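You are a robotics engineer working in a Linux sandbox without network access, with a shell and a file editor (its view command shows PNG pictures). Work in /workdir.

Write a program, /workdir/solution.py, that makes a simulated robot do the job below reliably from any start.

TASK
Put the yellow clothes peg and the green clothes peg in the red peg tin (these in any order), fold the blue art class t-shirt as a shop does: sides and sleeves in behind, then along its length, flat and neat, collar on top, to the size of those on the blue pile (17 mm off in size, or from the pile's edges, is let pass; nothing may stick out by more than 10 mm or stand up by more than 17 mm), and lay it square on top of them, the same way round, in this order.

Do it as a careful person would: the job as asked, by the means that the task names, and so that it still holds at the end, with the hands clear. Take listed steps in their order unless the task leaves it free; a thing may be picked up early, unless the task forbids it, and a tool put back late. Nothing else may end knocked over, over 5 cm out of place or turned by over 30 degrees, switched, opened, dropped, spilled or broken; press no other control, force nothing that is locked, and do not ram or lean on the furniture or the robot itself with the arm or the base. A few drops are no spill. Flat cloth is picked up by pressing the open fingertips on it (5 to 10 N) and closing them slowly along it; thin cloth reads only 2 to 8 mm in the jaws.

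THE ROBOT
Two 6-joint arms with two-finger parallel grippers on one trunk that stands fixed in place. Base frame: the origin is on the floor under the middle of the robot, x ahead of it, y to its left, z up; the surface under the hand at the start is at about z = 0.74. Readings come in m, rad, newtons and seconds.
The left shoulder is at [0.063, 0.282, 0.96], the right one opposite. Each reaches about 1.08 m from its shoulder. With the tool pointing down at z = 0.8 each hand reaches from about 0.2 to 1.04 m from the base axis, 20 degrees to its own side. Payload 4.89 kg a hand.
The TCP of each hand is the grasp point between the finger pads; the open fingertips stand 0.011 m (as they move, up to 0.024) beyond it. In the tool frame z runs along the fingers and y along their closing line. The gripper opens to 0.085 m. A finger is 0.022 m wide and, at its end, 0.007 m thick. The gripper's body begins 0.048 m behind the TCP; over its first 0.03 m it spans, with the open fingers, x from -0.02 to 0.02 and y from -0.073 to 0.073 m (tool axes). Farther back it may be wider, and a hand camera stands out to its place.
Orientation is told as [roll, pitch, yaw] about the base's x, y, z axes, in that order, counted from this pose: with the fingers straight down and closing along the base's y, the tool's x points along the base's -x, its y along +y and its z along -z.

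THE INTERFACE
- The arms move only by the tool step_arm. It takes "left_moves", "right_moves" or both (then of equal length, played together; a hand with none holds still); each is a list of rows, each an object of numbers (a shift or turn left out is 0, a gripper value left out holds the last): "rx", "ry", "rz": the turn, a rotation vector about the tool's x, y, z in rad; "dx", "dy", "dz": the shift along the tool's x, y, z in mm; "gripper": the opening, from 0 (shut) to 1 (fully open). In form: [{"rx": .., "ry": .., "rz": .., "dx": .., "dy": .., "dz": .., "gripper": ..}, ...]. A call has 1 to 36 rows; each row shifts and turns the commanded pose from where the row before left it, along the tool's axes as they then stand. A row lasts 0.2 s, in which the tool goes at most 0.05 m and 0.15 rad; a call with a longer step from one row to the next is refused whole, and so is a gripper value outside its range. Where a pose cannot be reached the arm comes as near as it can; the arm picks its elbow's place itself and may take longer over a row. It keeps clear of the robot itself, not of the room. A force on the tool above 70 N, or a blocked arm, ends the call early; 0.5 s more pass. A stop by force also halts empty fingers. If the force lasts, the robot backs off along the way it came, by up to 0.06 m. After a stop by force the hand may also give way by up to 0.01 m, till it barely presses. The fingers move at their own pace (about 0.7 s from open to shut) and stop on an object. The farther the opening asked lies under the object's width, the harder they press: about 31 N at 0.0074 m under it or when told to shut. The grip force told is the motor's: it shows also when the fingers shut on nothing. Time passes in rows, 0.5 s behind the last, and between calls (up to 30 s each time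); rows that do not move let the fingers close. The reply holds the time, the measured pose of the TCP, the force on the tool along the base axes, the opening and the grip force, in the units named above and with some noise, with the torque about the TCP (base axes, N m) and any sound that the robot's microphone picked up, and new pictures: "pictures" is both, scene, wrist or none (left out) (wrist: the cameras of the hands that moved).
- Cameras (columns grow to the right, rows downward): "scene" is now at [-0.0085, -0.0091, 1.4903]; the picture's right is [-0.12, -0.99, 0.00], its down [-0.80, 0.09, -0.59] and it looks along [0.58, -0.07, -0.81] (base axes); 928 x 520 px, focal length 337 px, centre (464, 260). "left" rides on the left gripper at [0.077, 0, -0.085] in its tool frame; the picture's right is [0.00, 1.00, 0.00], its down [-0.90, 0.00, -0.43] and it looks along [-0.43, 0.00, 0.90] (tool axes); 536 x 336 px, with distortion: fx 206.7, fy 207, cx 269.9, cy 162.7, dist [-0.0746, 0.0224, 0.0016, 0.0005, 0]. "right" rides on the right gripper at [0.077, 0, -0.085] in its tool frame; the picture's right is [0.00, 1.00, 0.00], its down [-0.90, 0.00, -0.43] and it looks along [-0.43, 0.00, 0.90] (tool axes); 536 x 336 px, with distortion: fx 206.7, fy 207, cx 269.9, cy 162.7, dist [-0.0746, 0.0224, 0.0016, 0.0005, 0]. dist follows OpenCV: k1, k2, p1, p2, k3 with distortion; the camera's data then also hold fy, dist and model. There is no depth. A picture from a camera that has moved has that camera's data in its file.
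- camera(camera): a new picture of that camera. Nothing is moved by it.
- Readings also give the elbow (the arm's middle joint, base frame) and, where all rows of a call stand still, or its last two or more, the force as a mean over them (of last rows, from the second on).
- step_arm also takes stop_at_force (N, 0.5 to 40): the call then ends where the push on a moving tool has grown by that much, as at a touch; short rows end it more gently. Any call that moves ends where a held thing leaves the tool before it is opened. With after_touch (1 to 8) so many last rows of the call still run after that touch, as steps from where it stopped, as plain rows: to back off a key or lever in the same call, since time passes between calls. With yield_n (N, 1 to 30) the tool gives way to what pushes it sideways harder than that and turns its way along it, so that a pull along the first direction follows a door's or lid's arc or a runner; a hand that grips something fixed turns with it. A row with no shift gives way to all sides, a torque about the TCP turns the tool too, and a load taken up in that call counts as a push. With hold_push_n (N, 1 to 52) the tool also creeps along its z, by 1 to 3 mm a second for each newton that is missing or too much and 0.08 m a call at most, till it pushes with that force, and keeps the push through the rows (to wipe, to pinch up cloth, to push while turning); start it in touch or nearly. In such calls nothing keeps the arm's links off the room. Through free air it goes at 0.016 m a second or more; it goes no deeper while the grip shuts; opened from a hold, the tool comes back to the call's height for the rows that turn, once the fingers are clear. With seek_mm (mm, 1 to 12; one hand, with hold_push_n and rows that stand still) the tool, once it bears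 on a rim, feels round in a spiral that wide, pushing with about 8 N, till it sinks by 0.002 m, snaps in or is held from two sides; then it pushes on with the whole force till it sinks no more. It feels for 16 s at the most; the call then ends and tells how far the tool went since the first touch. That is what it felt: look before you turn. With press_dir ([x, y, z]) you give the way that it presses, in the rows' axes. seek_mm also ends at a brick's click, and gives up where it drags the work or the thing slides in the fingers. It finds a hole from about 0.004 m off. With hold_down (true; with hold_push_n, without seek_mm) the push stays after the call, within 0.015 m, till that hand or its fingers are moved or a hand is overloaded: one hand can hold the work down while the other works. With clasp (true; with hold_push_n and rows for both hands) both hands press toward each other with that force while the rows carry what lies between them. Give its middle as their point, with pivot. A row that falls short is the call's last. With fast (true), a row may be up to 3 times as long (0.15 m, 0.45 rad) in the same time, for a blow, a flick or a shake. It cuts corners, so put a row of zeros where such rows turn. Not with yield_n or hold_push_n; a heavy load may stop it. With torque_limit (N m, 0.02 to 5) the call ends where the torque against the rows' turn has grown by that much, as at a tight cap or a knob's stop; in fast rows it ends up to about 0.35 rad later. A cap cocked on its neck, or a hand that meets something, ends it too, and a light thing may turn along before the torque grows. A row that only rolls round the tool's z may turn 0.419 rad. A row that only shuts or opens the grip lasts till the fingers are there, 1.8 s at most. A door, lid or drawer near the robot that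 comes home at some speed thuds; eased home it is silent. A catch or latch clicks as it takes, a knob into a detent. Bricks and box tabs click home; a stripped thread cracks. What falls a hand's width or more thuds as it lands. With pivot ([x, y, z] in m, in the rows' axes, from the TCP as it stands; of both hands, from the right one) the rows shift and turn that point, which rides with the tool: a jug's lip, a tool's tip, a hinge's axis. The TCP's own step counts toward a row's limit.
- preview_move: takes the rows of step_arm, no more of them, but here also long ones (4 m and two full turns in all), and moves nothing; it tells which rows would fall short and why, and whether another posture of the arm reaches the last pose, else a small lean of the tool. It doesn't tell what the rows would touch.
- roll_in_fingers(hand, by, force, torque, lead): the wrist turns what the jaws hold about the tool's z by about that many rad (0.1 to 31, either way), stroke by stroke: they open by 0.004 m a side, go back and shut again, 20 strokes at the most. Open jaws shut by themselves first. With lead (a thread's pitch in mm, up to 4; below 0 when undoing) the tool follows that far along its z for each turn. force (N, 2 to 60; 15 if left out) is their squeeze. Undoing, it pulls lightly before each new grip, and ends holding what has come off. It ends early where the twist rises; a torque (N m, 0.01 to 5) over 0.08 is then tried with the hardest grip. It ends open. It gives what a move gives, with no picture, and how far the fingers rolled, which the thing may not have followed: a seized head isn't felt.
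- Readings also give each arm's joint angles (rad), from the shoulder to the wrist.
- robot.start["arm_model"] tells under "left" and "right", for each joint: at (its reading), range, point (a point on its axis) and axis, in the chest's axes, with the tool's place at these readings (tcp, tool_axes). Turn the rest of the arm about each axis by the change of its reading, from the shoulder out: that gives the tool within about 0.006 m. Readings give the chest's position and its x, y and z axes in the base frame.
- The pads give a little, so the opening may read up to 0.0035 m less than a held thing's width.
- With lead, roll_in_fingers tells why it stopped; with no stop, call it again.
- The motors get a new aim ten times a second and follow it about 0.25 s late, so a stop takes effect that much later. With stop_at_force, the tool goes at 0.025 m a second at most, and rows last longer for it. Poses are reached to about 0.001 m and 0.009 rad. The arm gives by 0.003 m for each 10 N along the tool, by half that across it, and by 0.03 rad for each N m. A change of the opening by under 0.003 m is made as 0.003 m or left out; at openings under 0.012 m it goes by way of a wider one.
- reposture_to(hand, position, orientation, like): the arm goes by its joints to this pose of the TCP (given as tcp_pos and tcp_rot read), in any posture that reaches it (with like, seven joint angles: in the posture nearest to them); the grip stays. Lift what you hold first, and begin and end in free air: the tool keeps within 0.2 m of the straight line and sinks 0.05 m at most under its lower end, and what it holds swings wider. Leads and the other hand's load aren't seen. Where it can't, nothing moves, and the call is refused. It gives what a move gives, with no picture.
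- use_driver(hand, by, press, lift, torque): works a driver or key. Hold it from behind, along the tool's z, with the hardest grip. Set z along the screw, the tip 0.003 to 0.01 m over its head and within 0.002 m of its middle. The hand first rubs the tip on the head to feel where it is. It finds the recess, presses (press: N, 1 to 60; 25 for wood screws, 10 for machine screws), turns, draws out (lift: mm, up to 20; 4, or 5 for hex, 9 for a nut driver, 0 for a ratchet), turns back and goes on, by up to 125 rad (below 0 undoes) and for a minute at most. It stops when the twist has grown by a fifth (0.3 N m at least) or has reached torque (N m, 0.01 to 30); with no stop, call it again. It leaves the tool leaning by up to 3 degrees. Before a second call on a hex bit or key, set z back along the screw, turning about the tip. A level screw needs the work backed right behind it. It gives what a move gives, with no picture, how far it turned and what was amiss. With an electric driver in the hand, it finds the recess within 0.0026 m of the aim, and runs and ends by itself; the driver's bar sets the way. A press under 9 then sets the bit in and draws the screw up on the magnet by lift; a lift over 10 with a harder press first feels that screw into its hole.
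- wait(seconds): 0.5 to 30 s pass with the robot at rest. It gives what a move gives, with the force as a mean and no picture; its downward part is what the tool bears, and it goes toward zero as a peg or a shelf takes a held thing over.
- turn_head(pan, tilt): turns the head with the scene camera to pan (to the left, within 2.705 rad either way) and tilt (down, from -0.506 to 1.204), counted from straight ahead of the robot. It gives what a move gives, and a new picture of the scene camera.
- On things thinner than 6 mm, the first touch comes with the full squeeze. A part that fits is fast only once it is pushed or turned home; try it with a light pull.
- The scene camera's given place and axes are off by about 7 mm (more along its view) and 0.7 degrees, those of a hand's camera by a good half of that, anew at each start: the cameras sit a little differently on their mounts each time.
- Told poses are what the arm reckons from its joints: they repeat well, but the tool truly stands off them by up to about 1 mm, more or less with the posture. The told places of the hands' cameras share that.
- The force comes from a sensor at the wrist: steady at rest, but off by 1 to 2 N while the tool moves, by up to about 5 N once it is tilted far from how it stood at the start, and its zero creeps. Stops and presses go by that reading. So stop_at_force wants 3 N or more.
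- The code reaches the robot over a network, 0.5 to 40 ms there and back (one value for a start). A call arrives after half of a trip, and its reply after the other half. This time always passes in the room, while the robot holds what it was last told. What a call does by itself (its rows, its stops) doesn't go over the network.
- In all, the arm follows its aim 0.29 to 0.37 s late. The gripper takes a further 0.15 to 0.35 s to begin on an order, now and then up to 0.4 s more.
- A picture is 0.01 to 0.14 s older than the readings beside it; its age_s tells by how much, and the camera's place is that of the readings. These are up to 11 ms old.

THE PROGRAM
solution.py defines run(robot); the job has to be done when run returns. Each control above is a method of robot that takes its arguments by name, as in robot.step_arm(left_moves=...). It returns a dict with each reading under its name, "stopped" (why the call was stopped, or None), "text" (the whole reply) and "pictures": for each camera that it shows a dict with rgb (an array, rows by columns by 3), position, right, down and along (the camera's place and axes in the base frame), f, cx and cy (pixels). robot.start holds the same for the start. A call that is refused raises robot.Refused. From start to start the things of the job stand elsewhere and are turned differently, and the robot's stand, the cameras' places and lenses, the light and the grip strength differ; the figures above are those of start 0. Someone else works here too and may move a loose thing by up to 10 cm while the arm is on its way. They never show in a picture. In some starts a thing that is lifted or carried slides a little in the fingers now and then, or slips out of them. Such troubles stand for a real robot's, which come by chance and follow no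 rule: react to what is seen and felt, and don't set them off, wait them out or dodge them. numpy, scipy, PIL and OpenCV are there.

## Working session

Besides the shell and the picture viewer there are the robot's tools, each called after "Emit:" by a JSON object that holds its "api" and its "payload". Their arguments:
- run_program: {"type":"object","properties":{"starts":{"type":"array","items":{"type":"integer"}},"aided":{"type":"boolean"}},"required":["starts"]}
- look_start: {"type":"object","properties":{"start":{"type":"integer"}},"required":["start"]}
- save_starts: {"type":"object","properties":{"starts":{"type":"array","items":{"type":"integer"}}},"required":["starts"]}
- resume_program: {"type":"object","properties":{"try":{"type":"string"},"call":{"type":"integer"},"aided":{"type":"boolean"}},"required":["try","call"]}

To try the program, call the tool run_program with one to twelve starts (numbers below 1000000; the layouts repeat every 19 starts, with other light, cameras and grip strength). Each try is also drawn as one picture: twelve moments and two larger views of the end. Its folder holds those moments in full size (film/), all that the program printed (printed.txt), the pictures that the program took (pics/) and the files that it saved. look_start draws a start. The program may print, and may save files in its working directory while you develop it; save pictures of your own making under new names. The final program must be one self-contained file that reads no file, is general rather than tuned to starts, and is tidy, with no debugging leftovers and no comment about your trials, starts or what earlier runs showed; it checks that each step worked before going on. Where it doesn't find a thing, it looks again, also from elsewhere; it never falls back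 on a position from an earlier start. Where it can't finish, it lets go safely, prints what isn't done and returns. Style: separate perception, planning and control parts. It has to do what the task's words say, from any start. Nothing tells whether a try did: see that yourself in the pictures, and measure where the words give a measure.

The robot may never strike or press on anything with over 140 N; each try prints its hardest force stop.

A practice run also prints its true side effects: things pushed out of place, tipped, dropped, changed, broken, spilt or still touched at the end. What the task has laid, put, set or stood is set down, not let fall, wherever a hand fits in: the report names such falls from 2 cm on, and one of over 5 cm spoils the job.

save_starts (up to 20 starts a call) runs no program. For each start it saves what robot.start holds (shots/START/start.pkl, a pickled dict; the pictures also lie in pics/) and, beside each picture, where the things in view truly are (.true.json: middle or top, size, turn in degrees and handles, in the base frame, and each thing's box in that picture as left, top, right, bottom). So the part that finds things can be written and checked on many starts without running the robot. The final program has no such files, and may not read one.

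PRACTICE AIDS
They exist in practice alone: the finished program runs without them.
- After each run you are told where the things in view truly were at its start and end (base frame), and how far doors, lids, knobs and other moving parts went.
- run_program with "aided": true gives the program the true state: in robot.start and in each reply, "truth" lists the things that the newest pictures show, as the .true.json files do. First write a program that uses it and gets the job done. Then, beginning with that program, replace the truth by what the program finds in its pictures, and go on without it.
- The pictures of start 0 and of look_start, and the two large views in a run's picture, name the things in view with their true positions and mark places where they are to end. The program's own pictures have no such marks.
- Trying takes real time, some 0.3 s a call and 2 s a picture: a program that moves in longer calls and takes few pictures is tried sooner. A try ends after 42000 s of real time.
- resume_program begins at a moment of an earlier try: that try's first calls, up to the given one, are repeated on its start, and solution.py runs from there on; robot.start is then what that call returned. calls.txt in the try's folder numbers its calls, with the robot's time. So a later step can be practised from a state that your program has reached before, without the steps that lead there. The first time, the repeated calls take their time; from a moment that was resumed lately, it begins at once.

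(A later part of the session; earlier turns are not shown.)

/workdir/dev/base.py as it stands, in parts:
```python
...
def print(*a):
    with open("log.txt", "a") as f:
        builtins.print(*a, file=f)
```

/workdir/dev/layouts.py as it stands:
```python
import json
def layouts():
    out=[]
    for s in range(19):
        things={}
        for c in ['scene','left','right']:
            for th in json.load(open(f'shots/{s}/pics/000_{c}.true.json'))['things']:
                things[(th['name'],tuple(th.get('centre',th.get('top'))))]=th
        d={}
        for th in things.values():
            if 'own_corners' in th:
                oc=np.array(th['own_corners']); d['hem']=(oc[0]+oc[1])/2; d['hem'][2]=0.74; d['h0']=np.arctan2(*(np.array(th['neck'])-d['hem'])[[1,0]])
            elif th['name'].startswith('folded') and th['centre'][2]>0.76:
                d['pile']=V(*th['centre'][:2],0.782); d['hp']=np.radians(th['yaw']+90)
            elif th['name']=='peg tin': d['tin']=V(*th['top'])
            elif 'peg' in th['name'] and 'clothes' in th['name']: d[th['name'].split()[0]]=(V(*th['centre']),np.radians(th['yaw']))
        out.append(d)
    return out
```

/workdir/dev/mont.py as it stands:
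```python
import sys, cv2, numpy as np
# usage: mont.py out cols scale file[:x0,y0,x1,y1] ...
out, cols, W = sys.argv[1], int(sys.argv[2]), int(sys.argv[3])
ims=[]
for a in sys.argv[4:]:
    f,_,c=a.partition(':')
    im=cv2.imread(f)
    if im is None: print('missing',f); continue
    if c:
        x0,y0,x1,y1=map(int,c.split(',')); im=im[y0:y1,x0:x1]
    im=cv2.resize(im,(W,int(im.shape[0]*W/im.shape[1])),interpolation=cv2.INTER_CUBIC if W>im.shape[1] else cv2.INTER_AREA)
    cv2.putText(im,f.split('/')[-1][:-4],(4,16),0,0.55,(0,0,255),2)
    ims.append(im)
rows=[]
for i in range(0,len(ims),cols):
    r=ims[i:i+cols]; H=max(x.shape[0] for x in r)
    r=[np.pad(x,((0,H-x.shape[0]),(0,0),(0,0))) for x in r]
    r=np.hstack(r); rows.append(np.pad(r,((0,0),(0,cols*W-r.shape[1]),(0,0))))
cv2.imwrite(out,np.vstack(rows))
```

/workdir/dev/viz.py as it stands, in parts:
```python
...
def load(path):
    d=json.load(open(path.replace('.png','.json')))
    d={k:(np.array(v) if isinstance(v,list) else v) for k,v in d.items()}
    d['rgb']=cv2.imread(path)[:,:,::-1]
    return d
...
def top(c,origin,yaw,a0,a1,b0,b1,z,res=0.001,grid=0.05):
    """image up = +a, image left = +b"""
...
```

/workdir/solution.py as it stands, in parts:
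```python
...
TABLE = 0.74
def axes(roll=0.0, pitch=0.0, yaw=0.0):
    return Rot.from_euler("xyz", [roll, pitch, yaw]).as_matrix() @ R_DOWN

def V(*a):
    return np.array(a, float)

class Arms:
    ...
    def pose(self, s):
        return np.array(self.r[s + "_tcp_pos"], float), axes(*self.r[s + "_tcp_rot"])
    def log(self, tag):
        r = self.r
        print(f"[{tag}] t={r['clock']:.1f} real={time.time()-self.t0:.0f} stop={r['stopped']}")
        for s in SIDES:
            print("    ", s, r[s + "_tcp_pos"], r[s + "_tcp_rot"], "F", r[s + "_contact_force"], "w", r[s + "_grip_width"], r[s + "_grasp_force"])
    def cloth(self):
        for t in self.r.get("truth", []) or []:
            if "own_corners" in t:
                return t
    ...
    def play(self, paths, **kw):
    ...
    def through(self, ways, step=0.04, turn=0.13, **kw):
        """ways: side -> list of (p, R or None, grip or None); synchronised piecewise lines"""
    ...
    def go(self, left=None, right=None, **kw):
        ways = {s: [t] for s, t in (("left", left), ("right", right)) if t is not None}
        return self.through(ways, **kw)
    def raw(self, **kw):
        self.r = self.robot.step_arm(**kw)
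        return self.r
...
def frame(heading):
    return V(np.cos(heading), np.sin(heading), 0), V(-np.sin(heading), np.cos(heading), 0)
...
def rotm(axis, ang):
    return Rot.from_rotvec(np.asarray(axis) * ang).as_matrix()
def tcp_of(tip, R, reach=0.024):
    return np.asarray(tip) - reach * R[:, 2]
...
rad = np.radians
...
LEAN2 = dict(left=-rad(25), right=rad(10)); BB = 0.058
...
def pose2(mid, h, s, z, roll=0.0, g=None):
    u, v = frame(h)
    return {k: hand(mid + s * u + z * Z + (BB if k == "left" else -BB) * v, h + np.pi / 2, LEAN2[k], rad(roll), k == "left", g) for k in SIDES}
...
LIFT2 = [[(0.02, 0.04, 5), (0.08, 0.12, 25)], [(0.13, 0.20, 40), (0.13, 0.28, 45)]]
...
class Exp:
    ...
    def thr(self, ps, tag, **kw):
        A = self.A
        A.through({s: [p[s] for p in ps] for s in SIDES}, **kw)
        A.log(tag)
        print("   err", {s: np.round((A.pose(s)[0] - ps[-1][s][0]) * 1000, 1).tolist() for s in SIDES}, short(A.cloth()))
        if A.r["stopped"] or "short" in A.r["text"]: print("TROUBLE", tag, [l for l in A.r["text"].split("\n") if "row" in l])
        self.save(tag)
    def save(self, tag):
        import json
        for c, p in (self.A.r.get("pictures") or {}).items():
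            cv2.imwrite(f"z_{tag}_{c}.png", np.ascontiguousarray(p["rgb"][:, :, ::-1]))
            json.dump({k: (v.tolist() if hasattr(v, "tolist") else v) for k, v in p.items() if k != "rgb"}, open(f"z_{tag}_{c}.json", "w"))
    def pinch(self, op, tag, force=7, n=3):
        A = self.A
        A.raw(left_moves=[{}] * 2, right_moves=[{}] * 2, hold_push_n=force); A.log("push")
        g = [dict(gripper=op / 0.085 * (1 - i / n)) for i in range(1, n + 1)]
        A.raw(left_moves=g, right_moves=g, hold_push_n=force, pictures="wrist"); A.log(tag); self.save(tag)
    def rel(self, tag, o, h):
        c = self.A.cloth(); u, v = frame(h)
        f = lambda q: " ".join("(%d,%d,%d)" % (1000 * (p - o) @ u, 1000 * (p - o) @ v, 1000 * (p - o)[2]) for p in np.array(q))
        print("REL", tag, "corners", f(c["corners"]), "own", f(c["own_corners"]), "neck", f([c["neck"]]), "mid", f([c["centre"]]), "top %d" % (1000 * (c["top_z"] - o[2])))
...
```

View /workdir/view/a.png

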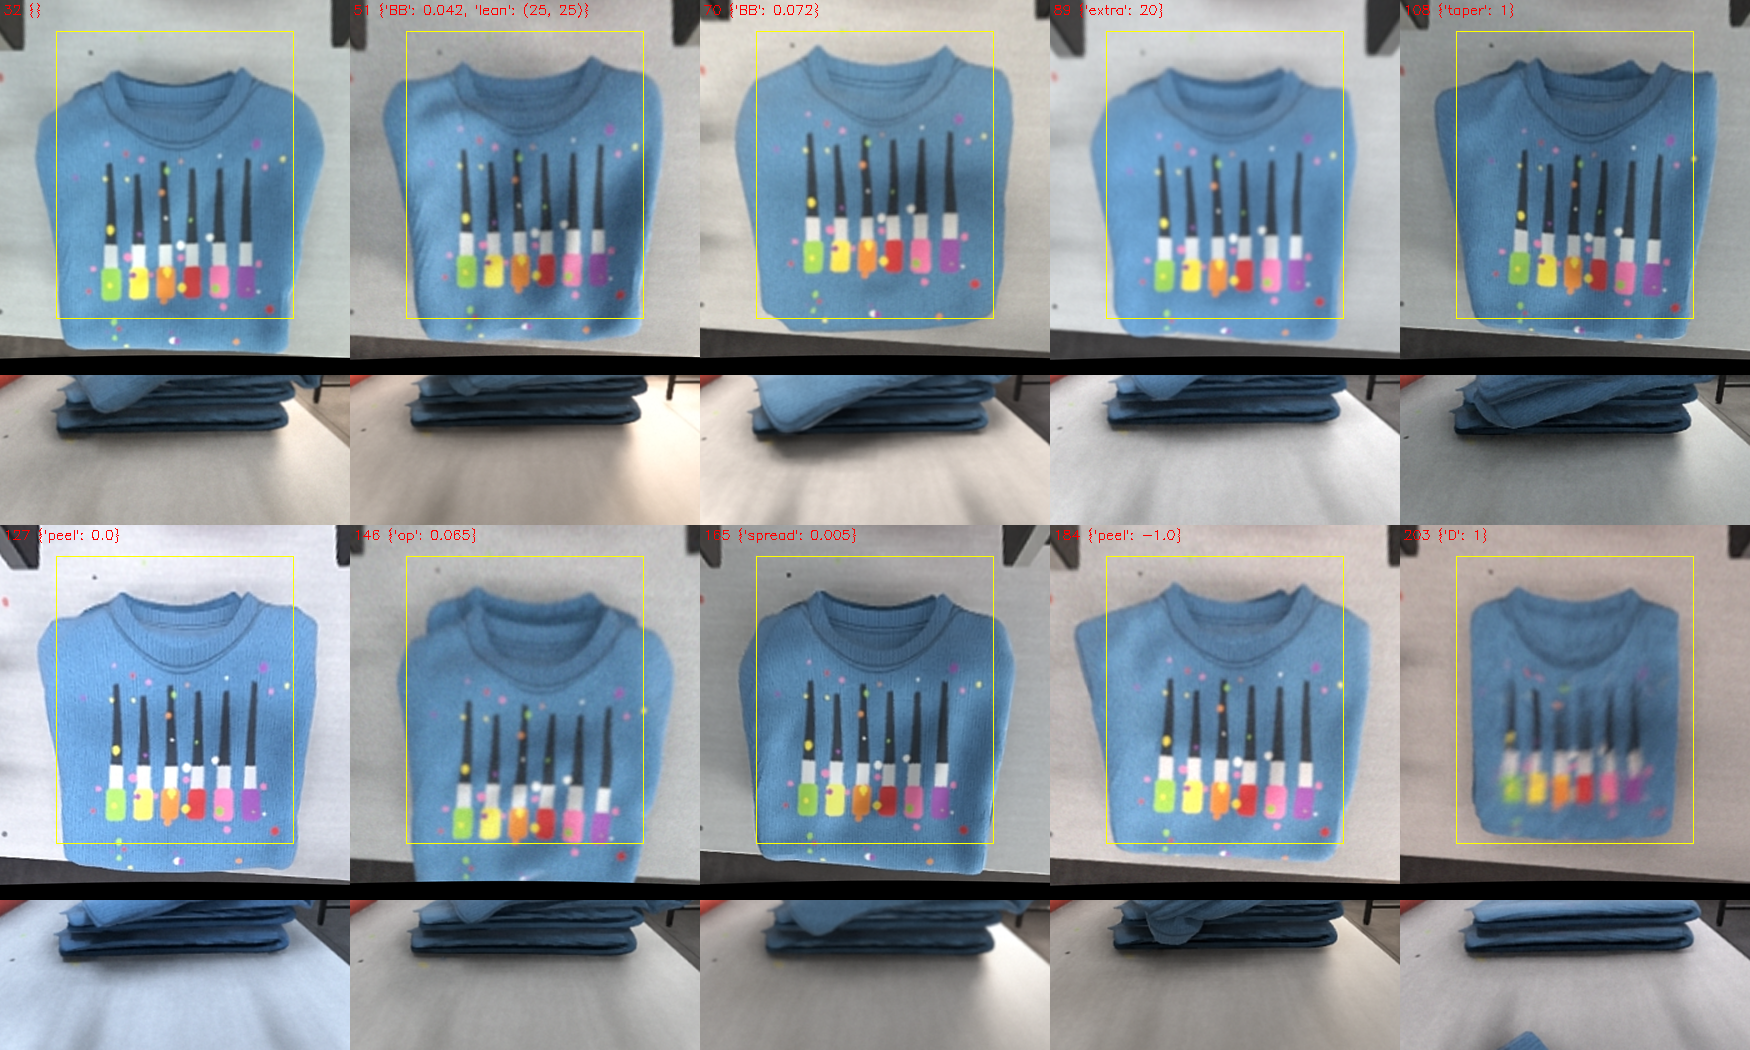

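View /workdir/start0/pics/000_scene.png

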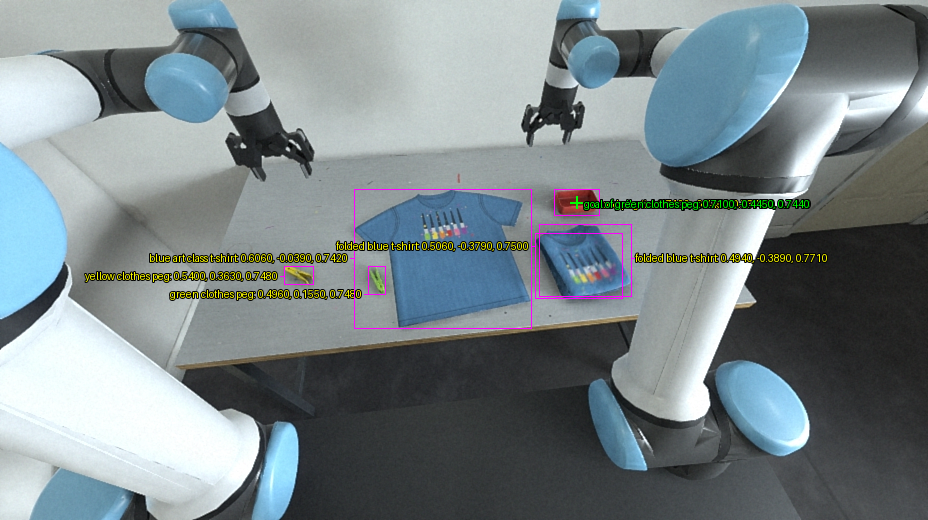

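```bash
cd /workdir && python3 dev/mont.py view/a.png 3 560 runs/008_start{32,51,70,89,165,203}/z_end_left.png:90,0,450,170 runs/008_start51/z_carried_{left,right}.png runs/008_start51/z_lift2_scene.png:250,0,700,300 && python3 - <<'E'
import json
for th in json.load(open('/workdir/shots/0/pics/000_scene.true.json'))['things']: print(th)
E
tail -30 runs/008_start51/printed.txt; grep -n "final" -A3 runs/008_start51/log.txt | head; grep "err" runs/008_start51/log.txt | tail -1
```

```text
{'name': 'yellow clothes peg', 'centre': [0.54, 0.363, 0.748], 'size': [0.08, 0.021, 0.016], 'yaw': -123.0, 'tilt': 0, 'foot_top_z': [0.74, 0.756], 'box': [284, 266, 313, 284]}
{'name': 'peg tin', 'top': [0.71, -0.445, 0.744], 'size': [0.114, 0.064], 'yaw': -90.0}
{'name': 'green clothes peg', 'centre': [0.496, 0.155, 0.748], 'size': [0.08, 0.021, 0.016], 'yaw': 21.0, 'tilt': 0, 'foot_top_z': [0.74, 0.756], 'box': [368, 266, 385, 294]}
{'name': 'blue art class t-shirt', 'centre': [0.606, -0.039, 0.742], 'corners': [[0.358, 0.102, 0.742], [0.393, -0.229, 0.742], [0.747, -0.278, 0.743], [0.694, 0.224, 0.743]], 'top_z': 0.748, 'own_corners': [[0.358, 0.102, 0.742], [0.393, -0.229, 0.742], [0.747, -0.278, 0.743], [0.694, 0.224, 0.743]], 'lies_open': 1.0, 'neck': [0.808, -0.018, 0.742], 'box': [354, 189, 531, 328]}
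{'name': 'red peg tin', 'centre': [0.71, -0.445, 0.757], 'size': [0.12, 0.07, 0.035], 'yaw': -90.0, 'tilt': 0, 'foot_top_z': [0.74, 0.775], 'box': [554, 189, 599, 215]}
{'name': 'folded blue t-shirt', 'centre': [0.494, -0.389, 0.771], 'size': [0.189, 0.229, 0.021], 'yaw': -82.0, 'tilt': 0, 'foot_top_z': [0.761, 0.782], 'box': [539, 224, 631, 296]}
{'name': 'folded blue t-shirt', 'centre': [0.506, -0.379, 0.75], 'size': [0.189, 0.229, 0.021], 'yaw': -85.0, 'tilt': 0, 'foot_top_z': [0.738, 0.762], 'box': [535, 233, 622, 298]}
72:REL final corners (-121,76,24) (-114,-89,19) (86,-103,8) (75,101,19) own (71,66,6) (59,-35,4) (22,17,5) (40,-12,16) neck (90,-3,1) mid (-20,-1,13) top 38
   err {'left': [-0.1, 0.5, -0.9], 'right': [-0.1, 0.7, -0.8]} {'centre': [0.598, -0.233, 0.795], 'corners': [[0.491, -0.162, 0.806], [0.51, -0.327, 0.801], [0.711, -0.327, 0.79], [0.686, -0.123, 0.801]], 'top_z': 0.821, 'own_corners': [[0.685, -0.159, 0.788], [0.68, -0.261, 0.786], [0.639, -0.211, 0.787], [0.659, -0.24, 0.798]], 'lies_open': 0.3, 'neck': [0.709, -0.227, 0.783]}
```

View /workdir/view/a.png

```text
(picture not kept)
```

```bash
cd /workdir && cut -c1-150 runs/008_start32/calls.txt | head -30; grep -n "^\[" runs/008_start32/log.txt; grep "pile" runs/008_start32/log.txt; cat > /tmp/l.py <<'E'
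import sys; sys.path.insert(0,'dev')
exec(open('dev/base.py').read().split('import builtins')[0]); exec(open('dev/layouts.py').read())
for i,d in enumerate(layouts()):
    print(i,'hem',d['hem'][:2].round(3),round(np.degrees(d['h0'])),'pile',d['pile'][:2],round(np.degrees(d['hp'])),'tin',d['tin'][:2],'Y',d['yellow'][0][:2],round(np.degrees(d['yellow'][1])),'G',d['green'][0][:2],round(np.degrees(d['green'][1])))
E
python3 /tmp/l.py; nproc
```

```text
1 4.0 s step_arm
2 5.0 s step_arm
3 6.0 s step_arm
4 12.8 s step_arm
5 16.5 s step_arm
6 19.5 s step_arm
7 23.3 s step_arm
8 26.6 s step_arm
9 30.5 s step_arm
10 31.8 s step_arm
11 32.8 s step_arm
12 39.6 s step_arm
13 42.9 s step_arm
14 47.6 s step_arm
15 50.9 s step_arm
16 53.2 s step_arm
17 55.9 s step_arm
18 62.0 s step_arm
3:[over] t=4.0 real=3 stop=None
7:[near] t=5.0 real=15 stop=None
11:[push] t=6.0 real=34 stop=None
14:[pinch1] t=12.8 real=184 stop=None
17:[lift] t=16.5 real=270 stop=None
21:[lay0] t=19.5 real=334 stop=None
25:[lay2] t=23.3 real=436 stop=None
29:[away] t=26.6 real=466 stop=None
34:[over2] t=30.5 real=469 stop=None
38:[near2] t=31.8 real=486 stop=None
42:[push] t=32.8 real=509 stop=None
45:[pinch2] t=39.6 real=719 stop=None
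48:[lift2] t=42.9 real=822 stop=None
52:[carried] t=47.6 real=952 stop=None
57:[put1] t=50.9 real=1049 stop=None
61:[put2] t=53.2 real=1120 stop=None
65:[away2] t=55.9 real=1188 stop=None
69:[end] t=62.0 real=1194 stop=None
pile [0.618, -0.23, 0.782] 0.06981317007977318
0 hem [ 0.376 -0.064] 6 pile [ 0.494 -0.389] 8 tin [ 0.71  -0.445] Y [0.54  0.363] -123 G [0.496 0.155] 21
1 hem [ 0.476 -0.064] 6 pile [ 0.584 -0.368] -5 tin [ 0.81  -0.445] Y [0.49  0.319] -61 G [0.647 0.219] 124
2 hem [0.503 0.015] 8 pile [ 0.611 -0.296] 10 tin [ 0.81  -0.345] Y [0.624 0.39 ] -131 G [0.783 0.415] -69
3 hem [0.554 0.078] 5 pile [ 0.627 -0.307] -3 tin [ 0.86  -0.295] Y [0.534 0.413] -97 G [0.816 0.453] 172
4 hem [ 0.526 -0.013] 6 pile [ 0.622 -0.405] -3 tin [ 0.86  -0.395] Y [0.643 0.248] 174 G [0.752 0.34 ] -152
5 hem [0.527 0.144] 8 pile [ 0.58  -0.187] -7 tin [ 0.81  -0.245] Y [0.629 0.566] -178 G [0.861 0.486] 175
6 hem [0.531 0.132] 6 pile [ 0.579 -0.262] 7 tin [ 0.81  -0.245] Y [0.572 0.443] 107 G [0.76  0.544] 133
7 hem [0.568 0.014] 9 pile [ 0.676 -0.256] -5 tin [ 0.91  -0.345] Y [0.677 0.308] -7 G [0.738 0.432] 124
8 hem [ 0.576 -0.013] 6 pile [ 0.691 -0.342] 15 tin [ 0.91  -0.395] Y [0.65  0.241] -93 G [0.788 0.31 ] 137
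9 hem [0.621 0.104] 2 pile [ 0.68 -0.21] 8 tin [ 0.91  -0.295] Y [0.636 0.382] 61 G [0.815 0.398] -35
10 hem [ 0.476 -0.013] 6 pile [ 0.586 -0.313] 7 tin [ 0.81  -0.395] Y [0.534 0.378] 156 G [0.497 0.225] 22
11 hem [0.476 0.037] 6 pile [ 0.582 -0.332] -6 tin [ 0.81  -0.345] Y [0.5   0.255] -71 G [0.636 0.276] 42
12 hem [0.346 0.088] 6 pile [ 0.497 -0.233] -10 tin [ 0.71  -0.295] Y [0.591 0.358] -179 G [0.629 0.466] -10
13 hem [0.536 0.137] 4 pile [ 0.618 -0.23 ] 4 tin [ 0.86  -0.245] Y [0.618 0.427] -30 G [0.777 0.455] -95
14 hem [ 0.483 -0.024] 6 pile [ 0.54  -0.374] 3 tin [ 0.76  -0.395] Y [0.464 0.34 ] -134 G [0.573 0.289] -35
15 hem [ 0.426 -0.064] 6 pile [ 0.549 -0.477] -2 tin [ 0.76  -0.445] Y [0.452 0.235] -132 G [0.621 0.255] -119
16 hem [0.526 0.037] 6 pile [ 0.643 -0.368] 16 tin [ 0.86  -0.345] Y [0.562 0.35 ] 58 G [0.738 0.412] 3
17 hem [0.562 0.025] 5 pile [ 0.658 -0.315] 4 tin [ 0.86  -0.345] Y [0.678 0.374] 95 G [0.841 0.404] -154
18 hem [0.526 0.136] 6 pile [ 0.641 -0.238] -15 tin [ 0.86  -0.245] Y [0.634 0.398] 44 G [0.744 0.507] 52
2
```

```bash
cd /workdir && cat > dev/h2.py <<'E'

class Res(Exp):
    def __init__(self, robot, pile, hp):
        self.A = Arms(robot); self.robot = robot; self.pile = V(*pile); self.hp = hp; self.P = {}
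    def views(self, tag, o=None, h=None):
        o = self.pile if o is None else o; h = self.hp if h is None else h
        A = self.A; u, v = frame(h)
        side = axes(0,0,h) ; side = rotm(u, -rad(55)) @ axes(0, 0, h - np.pi/2)
        A.through(dict(left=[(o+0.30*v+0.2*Z, axes(0,0,h-0.8), 0.085), (o+0.185*v+0.035*Z, side, 0.085)],
                       right=[(o-0.03*u-0.03*v+0.2*Z, axes(0,0,h), 0.085), (o+0.0*u+0.19*Z, axes(0,0,h), 0.085)]), pictures="both", step=0.05, turn=0.15)
        A.log(tag); self.save(tag); self.rel(tag, o, h)
E
cat > dev/e7.py <<'E'

def run(robot):
    global BB
    X = Res(robot, (0.618,-0.23,0.782), 0.0698); A=X.A; thr=X.thr; pile,hp=X.pile,X.hp; up,vp=frame(hp)
    centre,h1 = V(0.7316,0.157,TABLE), rad(40); u1,v1=frame(h1)
    c=A.cloth(); q=np.array(c["corners"]); a=(q-centre)@u1; b=(q-centre)@v1
    a0=np.sort(a)[:2].mean(); OP=0.040; BB=0.035
    ll,lr=28,28; LEAN2.update(left=-rad(ll),right=rad(lr))
    mid=centre+(a0+0.207)*u1+b.mean()*v1
    thr([pose2(mid,h1,0,0.15,g=OP), pose2(mid,h1,0,0.03)], "over2")
    thr([pose2(mid,h1,0,0.004)], "near2", step=0.009)
    X.pinch(OP,"pinch2", n=2)
    ps=[]; e=8
    for k,(s,z,r) in enumerate(LIFT2[0]+LIFT2[1]):
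        w=min(1,k/2); LEAN2.update(left=-rad(ll+e*w),right=rad(lr+e*w))
        ps.append(pose2(mid,h1,s,z,min(r,40)))
    thr(ps, "lift2", step=0.035)
    m0,m1=mid+0.13*u1+0.28*Z, pile+0.095*up+0.235*Z
    thr([pose2(m0+(m1-m0)*i/8,h1+(hp-h1)*i/8,0,0,40) for i in range(1,9)], "carried", step=0.04, pictures="both")
    X.rel("hang",m1,hp)
    thr([pose2(pile,hp,*x) for x in ((0.09,0.21,40),(0.06,0.18,36),(0.01,0.13,28))], "put1", step=0.022, pictures="both")
    X.rel("put1",pile,hp)
    ps=[pose2(pile,hp,-0.045,0.07,20)]
    LEAN2.update(left=-rad(ll),right=rad(lr))
    thr(ps+[pose2(pile,hp,-0.088,0.010,15)], "put2", step=0.022, pictures="both")
    X.rel("put2",pile,hp)
    thr([pose2(pile,hp,-0.098,0.012,15,0.028)]*3, "open", pictures="wrist")
    thr([pose2(pile,hp,-0.112,0.05,15), pose2(pile,hp,-0.115,0.12,5)], "away2", step=0.02)
    X.views("end")
E
cat dev/{base,kin,plan,keys,harness,h2,e7}.py > solution.py; python3 -c "import solution"
```

```text
(no output)
```

Emit:
{"api": "resume_program", "payload": {"try": "008_start32", "call": 8, "aided": true}}

```text
start 32: the program ran to its end; ended at 55 s after 11 calls; force stops 0; side effects: none; picture: runs/009_start32/film.png
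truly, at the start (base frame, m): yellow clothes peg middle [0.618, 0.427, 0.748], turned -30.0 degrees; peg tin top [0.86, -0.245, 0.744], turned -90.0 degrees; green clothes peg middle [0.777, 0.455, 0.748], turned -95.0 degrees; blue art class t-shirt middle [0.767, 0.151, 0.742], its own corners (two of the hem, then the upper outer ends) [[0.526, 0.303, 0.742], [0.546, -0.029, 0.742], [0.897, -0.093, 0.743], [0.866, 0.41, 0.743]], the middle of its top edge [0.97, 0.164, 0.742], 100% lying open; folded blue t-shirt middle [0.618, -0.23, 0.771], turned -86.0 degrees; folded blue t-shirt middle [0.63, -0.224, 0.75], turned -89.0 degrees; red peg tin middle [0.86, -0.245, 0.757], turned -90.0 degrees
truly, at the end (base frame, m): peg tin top [0.86, -0.245, 0.744], turned -90.0 degrees; blue art class t-shirt middle [0.607, -0.233, 0.796], its own corners (two of the hem, then the upper outer ends) [[0.698, -0.168, 0.787], [0.685, -0.262, 0.789], [0.652, -0.211, 0.788], [0.667, -0.252, 0.806]], the middle of its top edge [0.72, -0.225, 0.783], 28% lying open; folded blue t-shirt middle [0.614, -0.231, 0.771], turned -87.0 degrees; folded blue t-shirt middle [0.626, -0.225, 0.75], turned -90.0 degrees; red peg tin middle [0.86, -0.245, 0.757], turned -90.0 degrees
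```

```bash
cd /workdir && cat > dev/one.py <<'E'
import sys,re; sys.path.insert(0,'dev')
from viz import *
# one.py rundir pilex piley hp tags...
d=sys.argv[1]; o=(float(sys.argv[2]),float(sys.argv[3])); hp=float(sys.argv[4])
for l in open(d+'/log.txt'):
    if l.startswith(('REL','TROUBLE')): print(l.rstrip()[:230])
print([l for l in open(d+'/log.txt') if l.startswith('[')][-1])
ims=[]
for t in sys.argv[5:]:
    im=top(load(d+f'/z_{t}_right.png'),o,hp,-0.15,0.15,-0.15,0.15,0.803,0.0006,0)[:500,:500].copy()
    f=lambda a,b:(int((0.15-b)/0.0006),int((0.15-a)/0.0006))
    cv2.rectangle(im,f(0.1145,0.0945),f(-0.1145,-0.0945),(0,255,255),1)
    cv2.putText(im,t,(3,14),0,0.55,(0,0,255),1)
    s=cv2.imread(d+f'/z_{t}_left.png')[70:230,90:450][::-1,::-1]
    ims.append(np.vstack([im,cv2.resize(s,(500,222),interpolation=cv2.INTER_CUBIC)]))
cv2.imwrite('view/a.png',np.hstack(ims))
E
python3 dev/one.py runs/009_start32 0.618 -0.23 0.0698 end; R=runs/009_start32; python3 dev/mont.py view/b.png 3 450 $R/z_{carried,put1,put2}_left.png $R/z_{carried,put1,put2}_right.png $R/z_open_{left,right}.png $R/z_end_left.png
```

```text
REL hang corners (-43,82,-191) (-19,-80,-28) (47,-92,-184) (39,92,-180) own (-7,55,-206) (-26,-21,-194) (-10,29,-153) (6,-25,-130) neck (21,0,-198) mid (1,1,-90) top 13
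REL put1 corners (-15,83,61) (-6,-85,96) (114,-93,-22) (112,85,-6) own (88,53,1) (69,-33,4) (39,17,6) (73,-23,11) neck (121,-3,-27) mid (37,-1,52) top 145
REL put2 corners (-94,80,3) (-108,-74,6) (103,-97,5) (98,98,16) own (87,57,6) (68,-34,7) (39,17,6) (53,-22,24) neck (109,0,1) mid (-7,-1,13) top 34
REL end corners (-99,80,25) (-103,-87,24) (96,-100,4) (94,95,16) own (84,56,5) (64,-36,7) (35,16,6) (47,-25,24) neck (102,-2,1) mid (-11,-2,14) top 36
[end] t=55.4 real=254 stop=None
```

View /workdir/view/a.png

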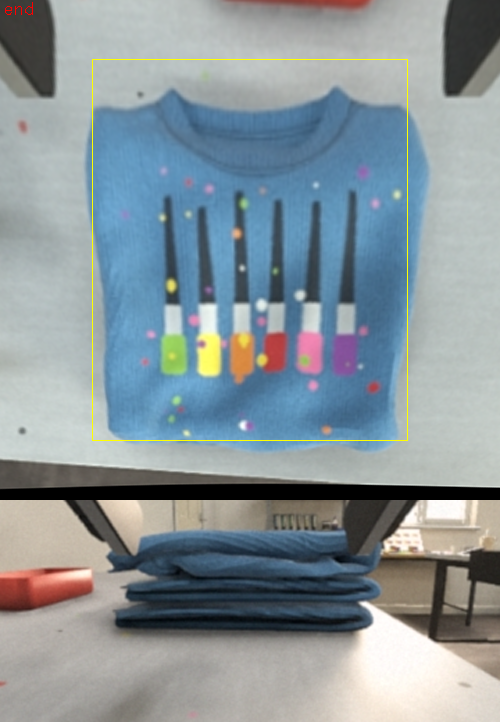

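View /workdir/view/b.png

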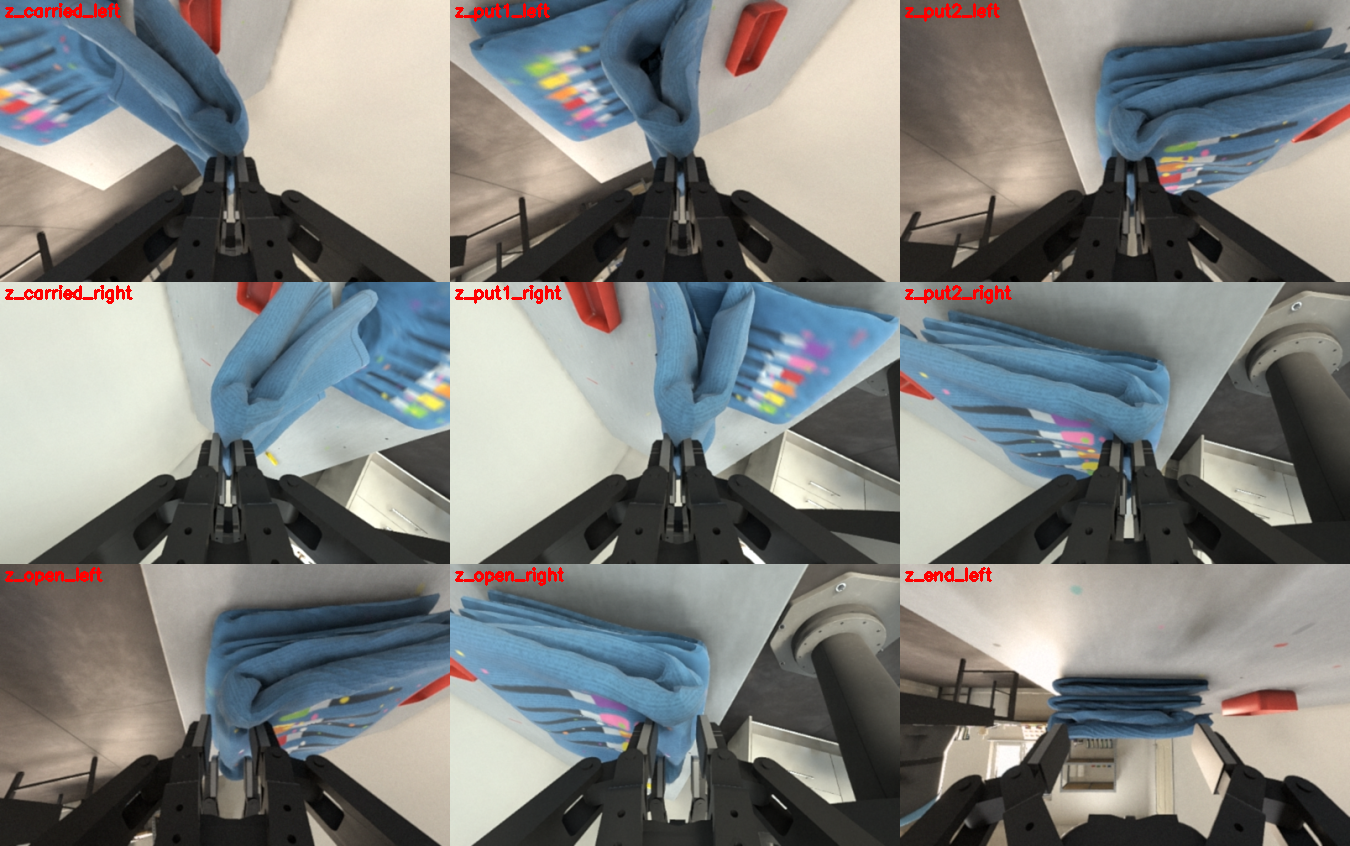

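```bash
cd /workdir && cat runs/009_start32/calls.txt | tail -13 && sed -i 's/(o+0.185\*v+0.035\*Z, side, 0.085)/(o+0.20*v+0.055*Z, side, 0.085)/; s/rotm(u, -rad(55))/rotm(u, -rad(50))/' dev/h2.py && cat > dev/e8.py <<'E'

def run(robot):
    X = Res(robot, (0.618,-0.23,0.782), 0.0698); A=X.A; thr=X.thr; pile,hp=X.pile,X.hp; u,v=frame(hp)
    R=axes(0,0,hp+np.pi/2)
    A.go(right=(pile-0.25*v+0.2*Z,None,None), left=(pile+0.2*v+0.15*Z,axes(0,0,hp-0.8),0.0), step=0.05, turn=0.15)
    R=axes(0,0,hp)
    for a in (-0.085,-0.055,-0.025,0.005,0.035,0.065):
        tip=pile+a*u+0.078*v
        A.through(dict(left=[(tcp_of(tip+0.045*Z,R),R,0.0),(tcp_of(tip+0.012*Z,R),R,0.0)]))
        A.raw(left_moves=[{}]*4, hold_push_n=20); A.log("press"); print("tip z", A.pose("left")[0][2]-0.024-0.782)
        A.go(left=(tcp_of(tip+0.045*Z,R),R,0.0))
    A.go(left=(pile+0.2*v+0.15*Z,R,0.085))
    X.views("end")
E
cat dev/{base,kin,plan,keys,harness,h2,e8}.py > solution.py; python3 -c "import solution"
```

```text
7 23.3 s step_arm
8 26.6 s step_arm
9 30.5 s step_arm
10 31.7 s step_arm
11 32.7 s step_arm
12 35.7 s step_arm
13 38.5 s step_arm
14 42.3 s step_arm
15 45.2 s step_arm
16 47.4 s step_arm
17 48.7 s step_arm
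18 50.7 s step_arm
19 55.4 s step_arm
```

Emit:
{"api": "resume_program", "payload": {"try": "009_start32", "call": 19, "aided": true}}

```text
start 32: the program ran to its end; ended at 84 s after 21 calls; force stops 0; side effects: none; picture: runs/010_start32/film.png
truly, at the start (base frame, m): yellow clothes peg middle [0.618, 0.427, 0.748], turned -30.0 degrees; peg tin top [0.86, -0.245, 0.744], turned -90.0 degrees; green clothes peg middle [0.777, 0.455, 0.748], turned -95.0 degrees; blue art class t-shirt middle [0.767, 0.151, 0.742], its own corners (two of the hem, then the upper outer ends) [[0.526, 0.303, 0.742], [0.546, -0.029, 0.742], [0.897, -0.093, 0.743], [0.866, 0.41, 0.743]], the middle of its top edge [0.97, 0.164, 0.742], 100% lying open; folded blue t-shirt middle [0.618, -0.23, 0.771], turned -86.0 degrees; folded blue t-shirt middle [0.63, -0.224, 0.75], turned -89.0 degrees; red peg tin middle [0.86, -0.245, 0.757], turned -90.0 degrees
truly, at the end (base frame, m): yellow clothes peg middle [0.618, 0.427, 0.748], turned -30.0 degrees; peg tin top [0.86, -0.245, 0.744], turned -90.0 degrees; blue art class t-shirt middle [0.607, -0.232, 0.795], its own corners (two of the hem, then the upper outer ends) [[0.7, -0.166, 0.784], [0.685, -0.262, 0.788], [0.653, -0.211, 0.788], [0.668, -0.252, 0.805]], the middle of its top edge [0.721, -0.222, 0.783], 29% lying open; folded blue t-shirt middle [0.615, -0.231, 0.771], turned -87.0 degrees; folded blue t-shirt middle [0.626, -0.225, 0.75], turned -90.0 degrees; red peg tin middle [0.86, -0.245, 0.757], turned -90.0 degrees
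```

```bash
cd /workdir && python3 dev/one.py runs/010_start32 0.618 -0.23 0.0698 end; grep -A2 "press" runs/010_start32/log.txt | grep left; grep "tip z" runs/010_start32/log.txt
```

```text
REL end corners (-100,87,19) (-103,-86,25) (98,-98,3) (92,100,8) own (86,58,2) (64,-36,6) (36,16,6) (48,-25,23) neck (103,0,1) mid (-11,-1,13) top 34
[end] t=84.2 real=266 stop=None

     left [0.5288, -0.1582, 0.8137] [-0.004, -0.004, 0.072] F [-1.1, 3.3, 18.4] w 0.0 16.6
     left [0.5574, -0.1566, 0.813] [-0.005, 0.0, 0.065] F [-1.4, 2.9, 19.8] w 0.0 16.4
     left [0.5881, -0.1545, 0.8135] [-0.007, -0.004, 0.063] F [-2.2, 1.2, 17.5] w 0.0 17.0
     left [0.6181, -0.1513, 0.8129] [-0.004, -0.002, 0.066] F [-2.1, 2.3, 18.2] w 0.0 16.7
     left [0.6483, -0.1501, 0.8135] [-0.005, -0.005, 0.066] F [-1.9, 1.0, 17.3] w 0.0 16.9
     left [0.6781, -0.1482, 0.8133] [0.003, 0.005, 0.066] F [-3.4, 1.6, 17.0] w 0.0 16.5
tip z 0.007699999999999929
tip z 0.006999999999999895
tip z 0.007499999999999951
tip z 0.006899999999999906
tip z 0.007499999999999951
tip z 0.007299999999999973
```

View /workdir/view/a.png

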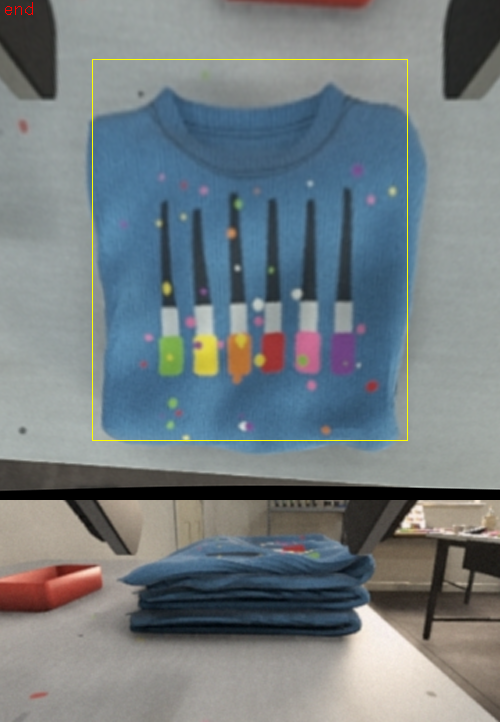

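```bash
cd /workdir && cat >> dev/h2.py <<'E'
    def dabs(self, s, pts, R, zlow, op=0.03, up=0.038):
        A = self.A
        A.through({s: [(tcp_of(pts[0] + 0.08 * Z, R), R, op), (tcp_of(pts[0] + up * Z, R), R, op)]}, step=0.05, turn=0.15)
        path = []; last = pts[0]
        for p in pts:
            n = int(np.ceil(np.linalg.norm(p - last) / 0.049))
            path += [(tcp_of(last + (p - last) * i / n + up * Z, R), R, None) for i in range(1, n + 1)]
            path += [(tcp_of(p + z * Z, R), R, None) for z in (up - 0.01, zlow, zlow, up - 0.005, up)]
            last = p
        path += [(tcp_of(last + 0.08 * Z, R), R, None)]
        A.play({s: path}); A.log("dabs")

def foldM(X, centre, h1, P):
    global BB
    A=X.A; thr=X.thr; pile,hp=X.pile,X.hp; up,vp=frame(hp); u1,v1=frame(h1)
    c=A.cloth(); q=np.array(c["corners"]); a=(q-centre)@u1; b=(q-centre)@v1
    a0=np.sort(a)[:2].mean(); OP=P.get("op",0.040); BB=P.get("BB",0.035)
    ll,lr=P.get("lean",(28,28)); LEAN2.update(left=-rad(ll),right=rad(lr))
    mid=centre+(a0+P.get("at",0.197))*u1+b.mean()*v1
    thr([pose2(mid,h1,0,0.12,g=OP), pose2(mid,h1,0,0.03)], "over2", step=0.05, turn=0.15)
    thr([pose2(mid,h1,0,0.004)], "near2", step=0.009)
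    X.pinch(OP,"pinch2", n=2)
    ps=[]; e=P.get("extra",8); BB+=P.get("spread",0)
    for k,(s,z,r) in enumerate(LIFT2[0]+LIFT2[1]):
        w=min(1,k/2); LEAN2.update(left=-rad(ll+e*w),right=rad(lr+e*w))
        ps.append(pose2(mid,h1,s,z,min(r,40)))
    thr(ps, "lift2", step=0.035)
    s0=P.get("s0",0.0)
    m0,m1=mid+0.13*u1+0.28*Z, pile+(0.09+s0)*up+0.245*Z
    thr([pose2(m0+(m1-m0)*i/8,h1+(hp-h1)*i/8,0,0,40) for i in range(1,9)], "carried", step=0.04, pictures="wrist")
    X.rel("hang",m1,hp)
    thr([pose2(pile+s0*up,hp,*x) for x in ((0.085,0.22,40),(0.055,0.19,36),(0.005,0.14,28))], "put1", step=0.022, pictures="wrist")
    X.rel("put1",pile,hp)
    ps=[pose2(pile,hp,-0.055,0.075,20)]
    LEAN2.update(left=-rad(ll),right=rad(lr))
    thr(ps+[pose2(pile,hp,-0.092,0.025,15),pose2(pile,hp,-0.094,0.014,15)], "put2", step=0.022, pictures="wrist")
    X.rel("put2",pile,hp)
    thr([pose2(pile,hp,-0.103,0.016,15,0.028)]*3, "open")
    thr([pose2(pile,hp,-0.117,0.055,15), pose2(pile,hp,-0.12,0.12,5)], "away2", step=0.02)

def pat(X):
    A=X.A; pile,hp=X.pile,X.hp; u,v=frame(hp)
    A.go(left=(pile+0.33*v+0.2*Z,axes(0,0,hp-0.8),None), step=0.05, turn=0.15)
    R=axes(0,0,hp+np.pi/2)
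    X.dabs("right",[pile+a*u+b*v for b,As in ((0.075,(0.06,-0.01,-0.078)),(-0.075,(-0.078,-0.01,0.06))) for a in As],R,0.006,up=0.048)
E
cat > dev/e9.py <<'E'

def run(robot):
    X = Res(robot, (0.618,-0.23,0.782), 0.0698); A=X.A
    centre,h1 = V(0.7316,0.157,TABLE), rad(40); u1,v1=frame(h1)
    A.go(right=(V(0.6,-0.2,0.95),None,None), step=0.05)
    As=(-0.175,-0.1,-0.025,0.05,0.115,0.17)
    X.dabs("left",[centre+a*u1+0.08*v1 for a in As[::-1]]+[centre+a*u1-0.08*v1 for a in As],axes(0,0,h1-np.pi/2),0.002)
    A.go(left=(centre+0.25*Z+0.1*v1,None,None),pictures="both",step=0.05); X.save("pressed"); X.rel("pressed",centre,h1)
    foldM(X,centre,h1,{})
    X.views("laid")
    pat(X)
    X.views("end")
E
cat dev/{base,kin,plan,keys,harness,h2,e9}.py > solution.py; python3 -c "import solution"
```

```text
(no output)
```

Emit:
{"api": "resume_program", "payload": {"try": "008_start32", "call": 8, "aided": true}}

```text
start 32: the program ran to its end; ended at 104 s after 22 calls; force stops 0; side effects: none; picture: runs/011_start32/film.png
truly, at the start (base frame, m): yellow clothes peg middle [0.618, 0.427, 0.748], turned -30.0 degrees; peg tin top [0.86, -0.245, 0.744], turned -90.0 degrees; green clothes peg middle [0.777, 0.455, 0.748], turned -95.0 degrees; blue art class t-shirt middle [0.767, 0.151, 0.742], its own corners (two of the hem, then the upper outer ends) [[0.526, 0.303, 0.742], [0.546, -0.029, 0.742], [0.897, -0.093, 0.743], [0.866, 0.41, 0.743]], the middle of its top edge [0.97, 0.164, 0.742], 100% lying open; folded blue t-shirt middle [0.618, -0.23, 0.771], turned -86.0 degrees; folded blue t-shirt middle [0.63, -0.224, 0.75], turned -89.0 degrees; red peg tin middle [0.86, -0.245, 0.757], turned -90.0 degrees
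truly, at the end (base frame, m): yellow clothes peg middle [0.618, 0.427, 0.748], turned -30.0 degrees; peg tin top [0.86, -0.245, 0.744], turned -90.0 degrees; blue art class t-shirt middle [0.608, -0.239, 0.795], its own corners (two of the hem, then the upper outer ends) [[0.681, -0.181, 0.787], [0.687, -0.312, 0.785], [0.684, -0.231, 0.783], [0.656, -0.264, 0.792]], the middle of its top edge [0.731, -0.216, 0.789], 31% lying open; folded blue t-shirt middle [0.618, -0.23, 0.771], turned -86.0 degrees; folded blue t-shirt middle [0.63, -0.224, 0.75], turned -89.0 degrees; red peg tin middle [0.86, -0.245, 0.757], turned -90.0 degrees
```

```bash
cd /workdir && python3 dev/one.py runs/011_start32 0.618 -0.23 0.0698 laid end; R=runs/011_start32; python3 dev/mont.py view/b.png 4 420 $R/z_{carried,put1,put2,pressed}_left.png $R/z_{carried,put1,put2}_right.png $R/z_pressed_scene.png:300,80,620,280; python3 -c "
import cv2,numpy as np
a=cv2.imread('view/a.png');b=cv2.imread('view/b.png')
a=np.pad(a,((0,0),(0,b.shape[1]-a.shape[1]),(0,0)));cv2.imwrite('view/a.png',np.vstack([a,b]))"
```

```text
REL pressed corners (-203,94,13) (-207,-93,3) (212,-89,10) (204,89,1) own (-209,31,2) (-206,-24,1) (135,64,1) (131,-25,4) neck (219,-2,2) mid (21,0,6) top 22
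REL hang corners (-46,63,-181) (-20,-88,-201) (61,-93,-189) (43,81,-193) own (-5,37,-196) (-9,-84,-205) (1,-3,-194) (15,-32,-147) neck (41,1,-204) mid (4,-3,-97) top 18
REL put1 corners (-20,75,57) (-4,-102,41) (111,-77,-21) (98,90,1) own (65,43,2) (67,-85,3) (67,-4,1) (38,-33,12) neck (114,19,-2) mid (24,-5,53) top 159
REL put2 corners (-104,80,14) (-112,-83,14) (90,-109,-17) (94,92,5) own (64,43,4) (63,-86,4) (64,-5,1) (32,-35,12) neck (113,9,15) mid (-11,-8,15) top 41
REL laid corners (-104,82,25) (-111,-84,14) (90,-108,-19) (94,92,4) own (64,43,3) (64,-86,4) (64,-5,1) (33,-35,12) neck (113,9,13) mid (-11,-7,16) top 42
REL end corners (-115,74,11) (-111,-85,11) (107,-92,-8) (93,94,1) own (66,44,5) (63,-86,3) (65,-5,1) (35,-36,10) neck (113,6,7) mid (-10,-8,13) top 35
[end] t=104.1 real=526 stop=None
```

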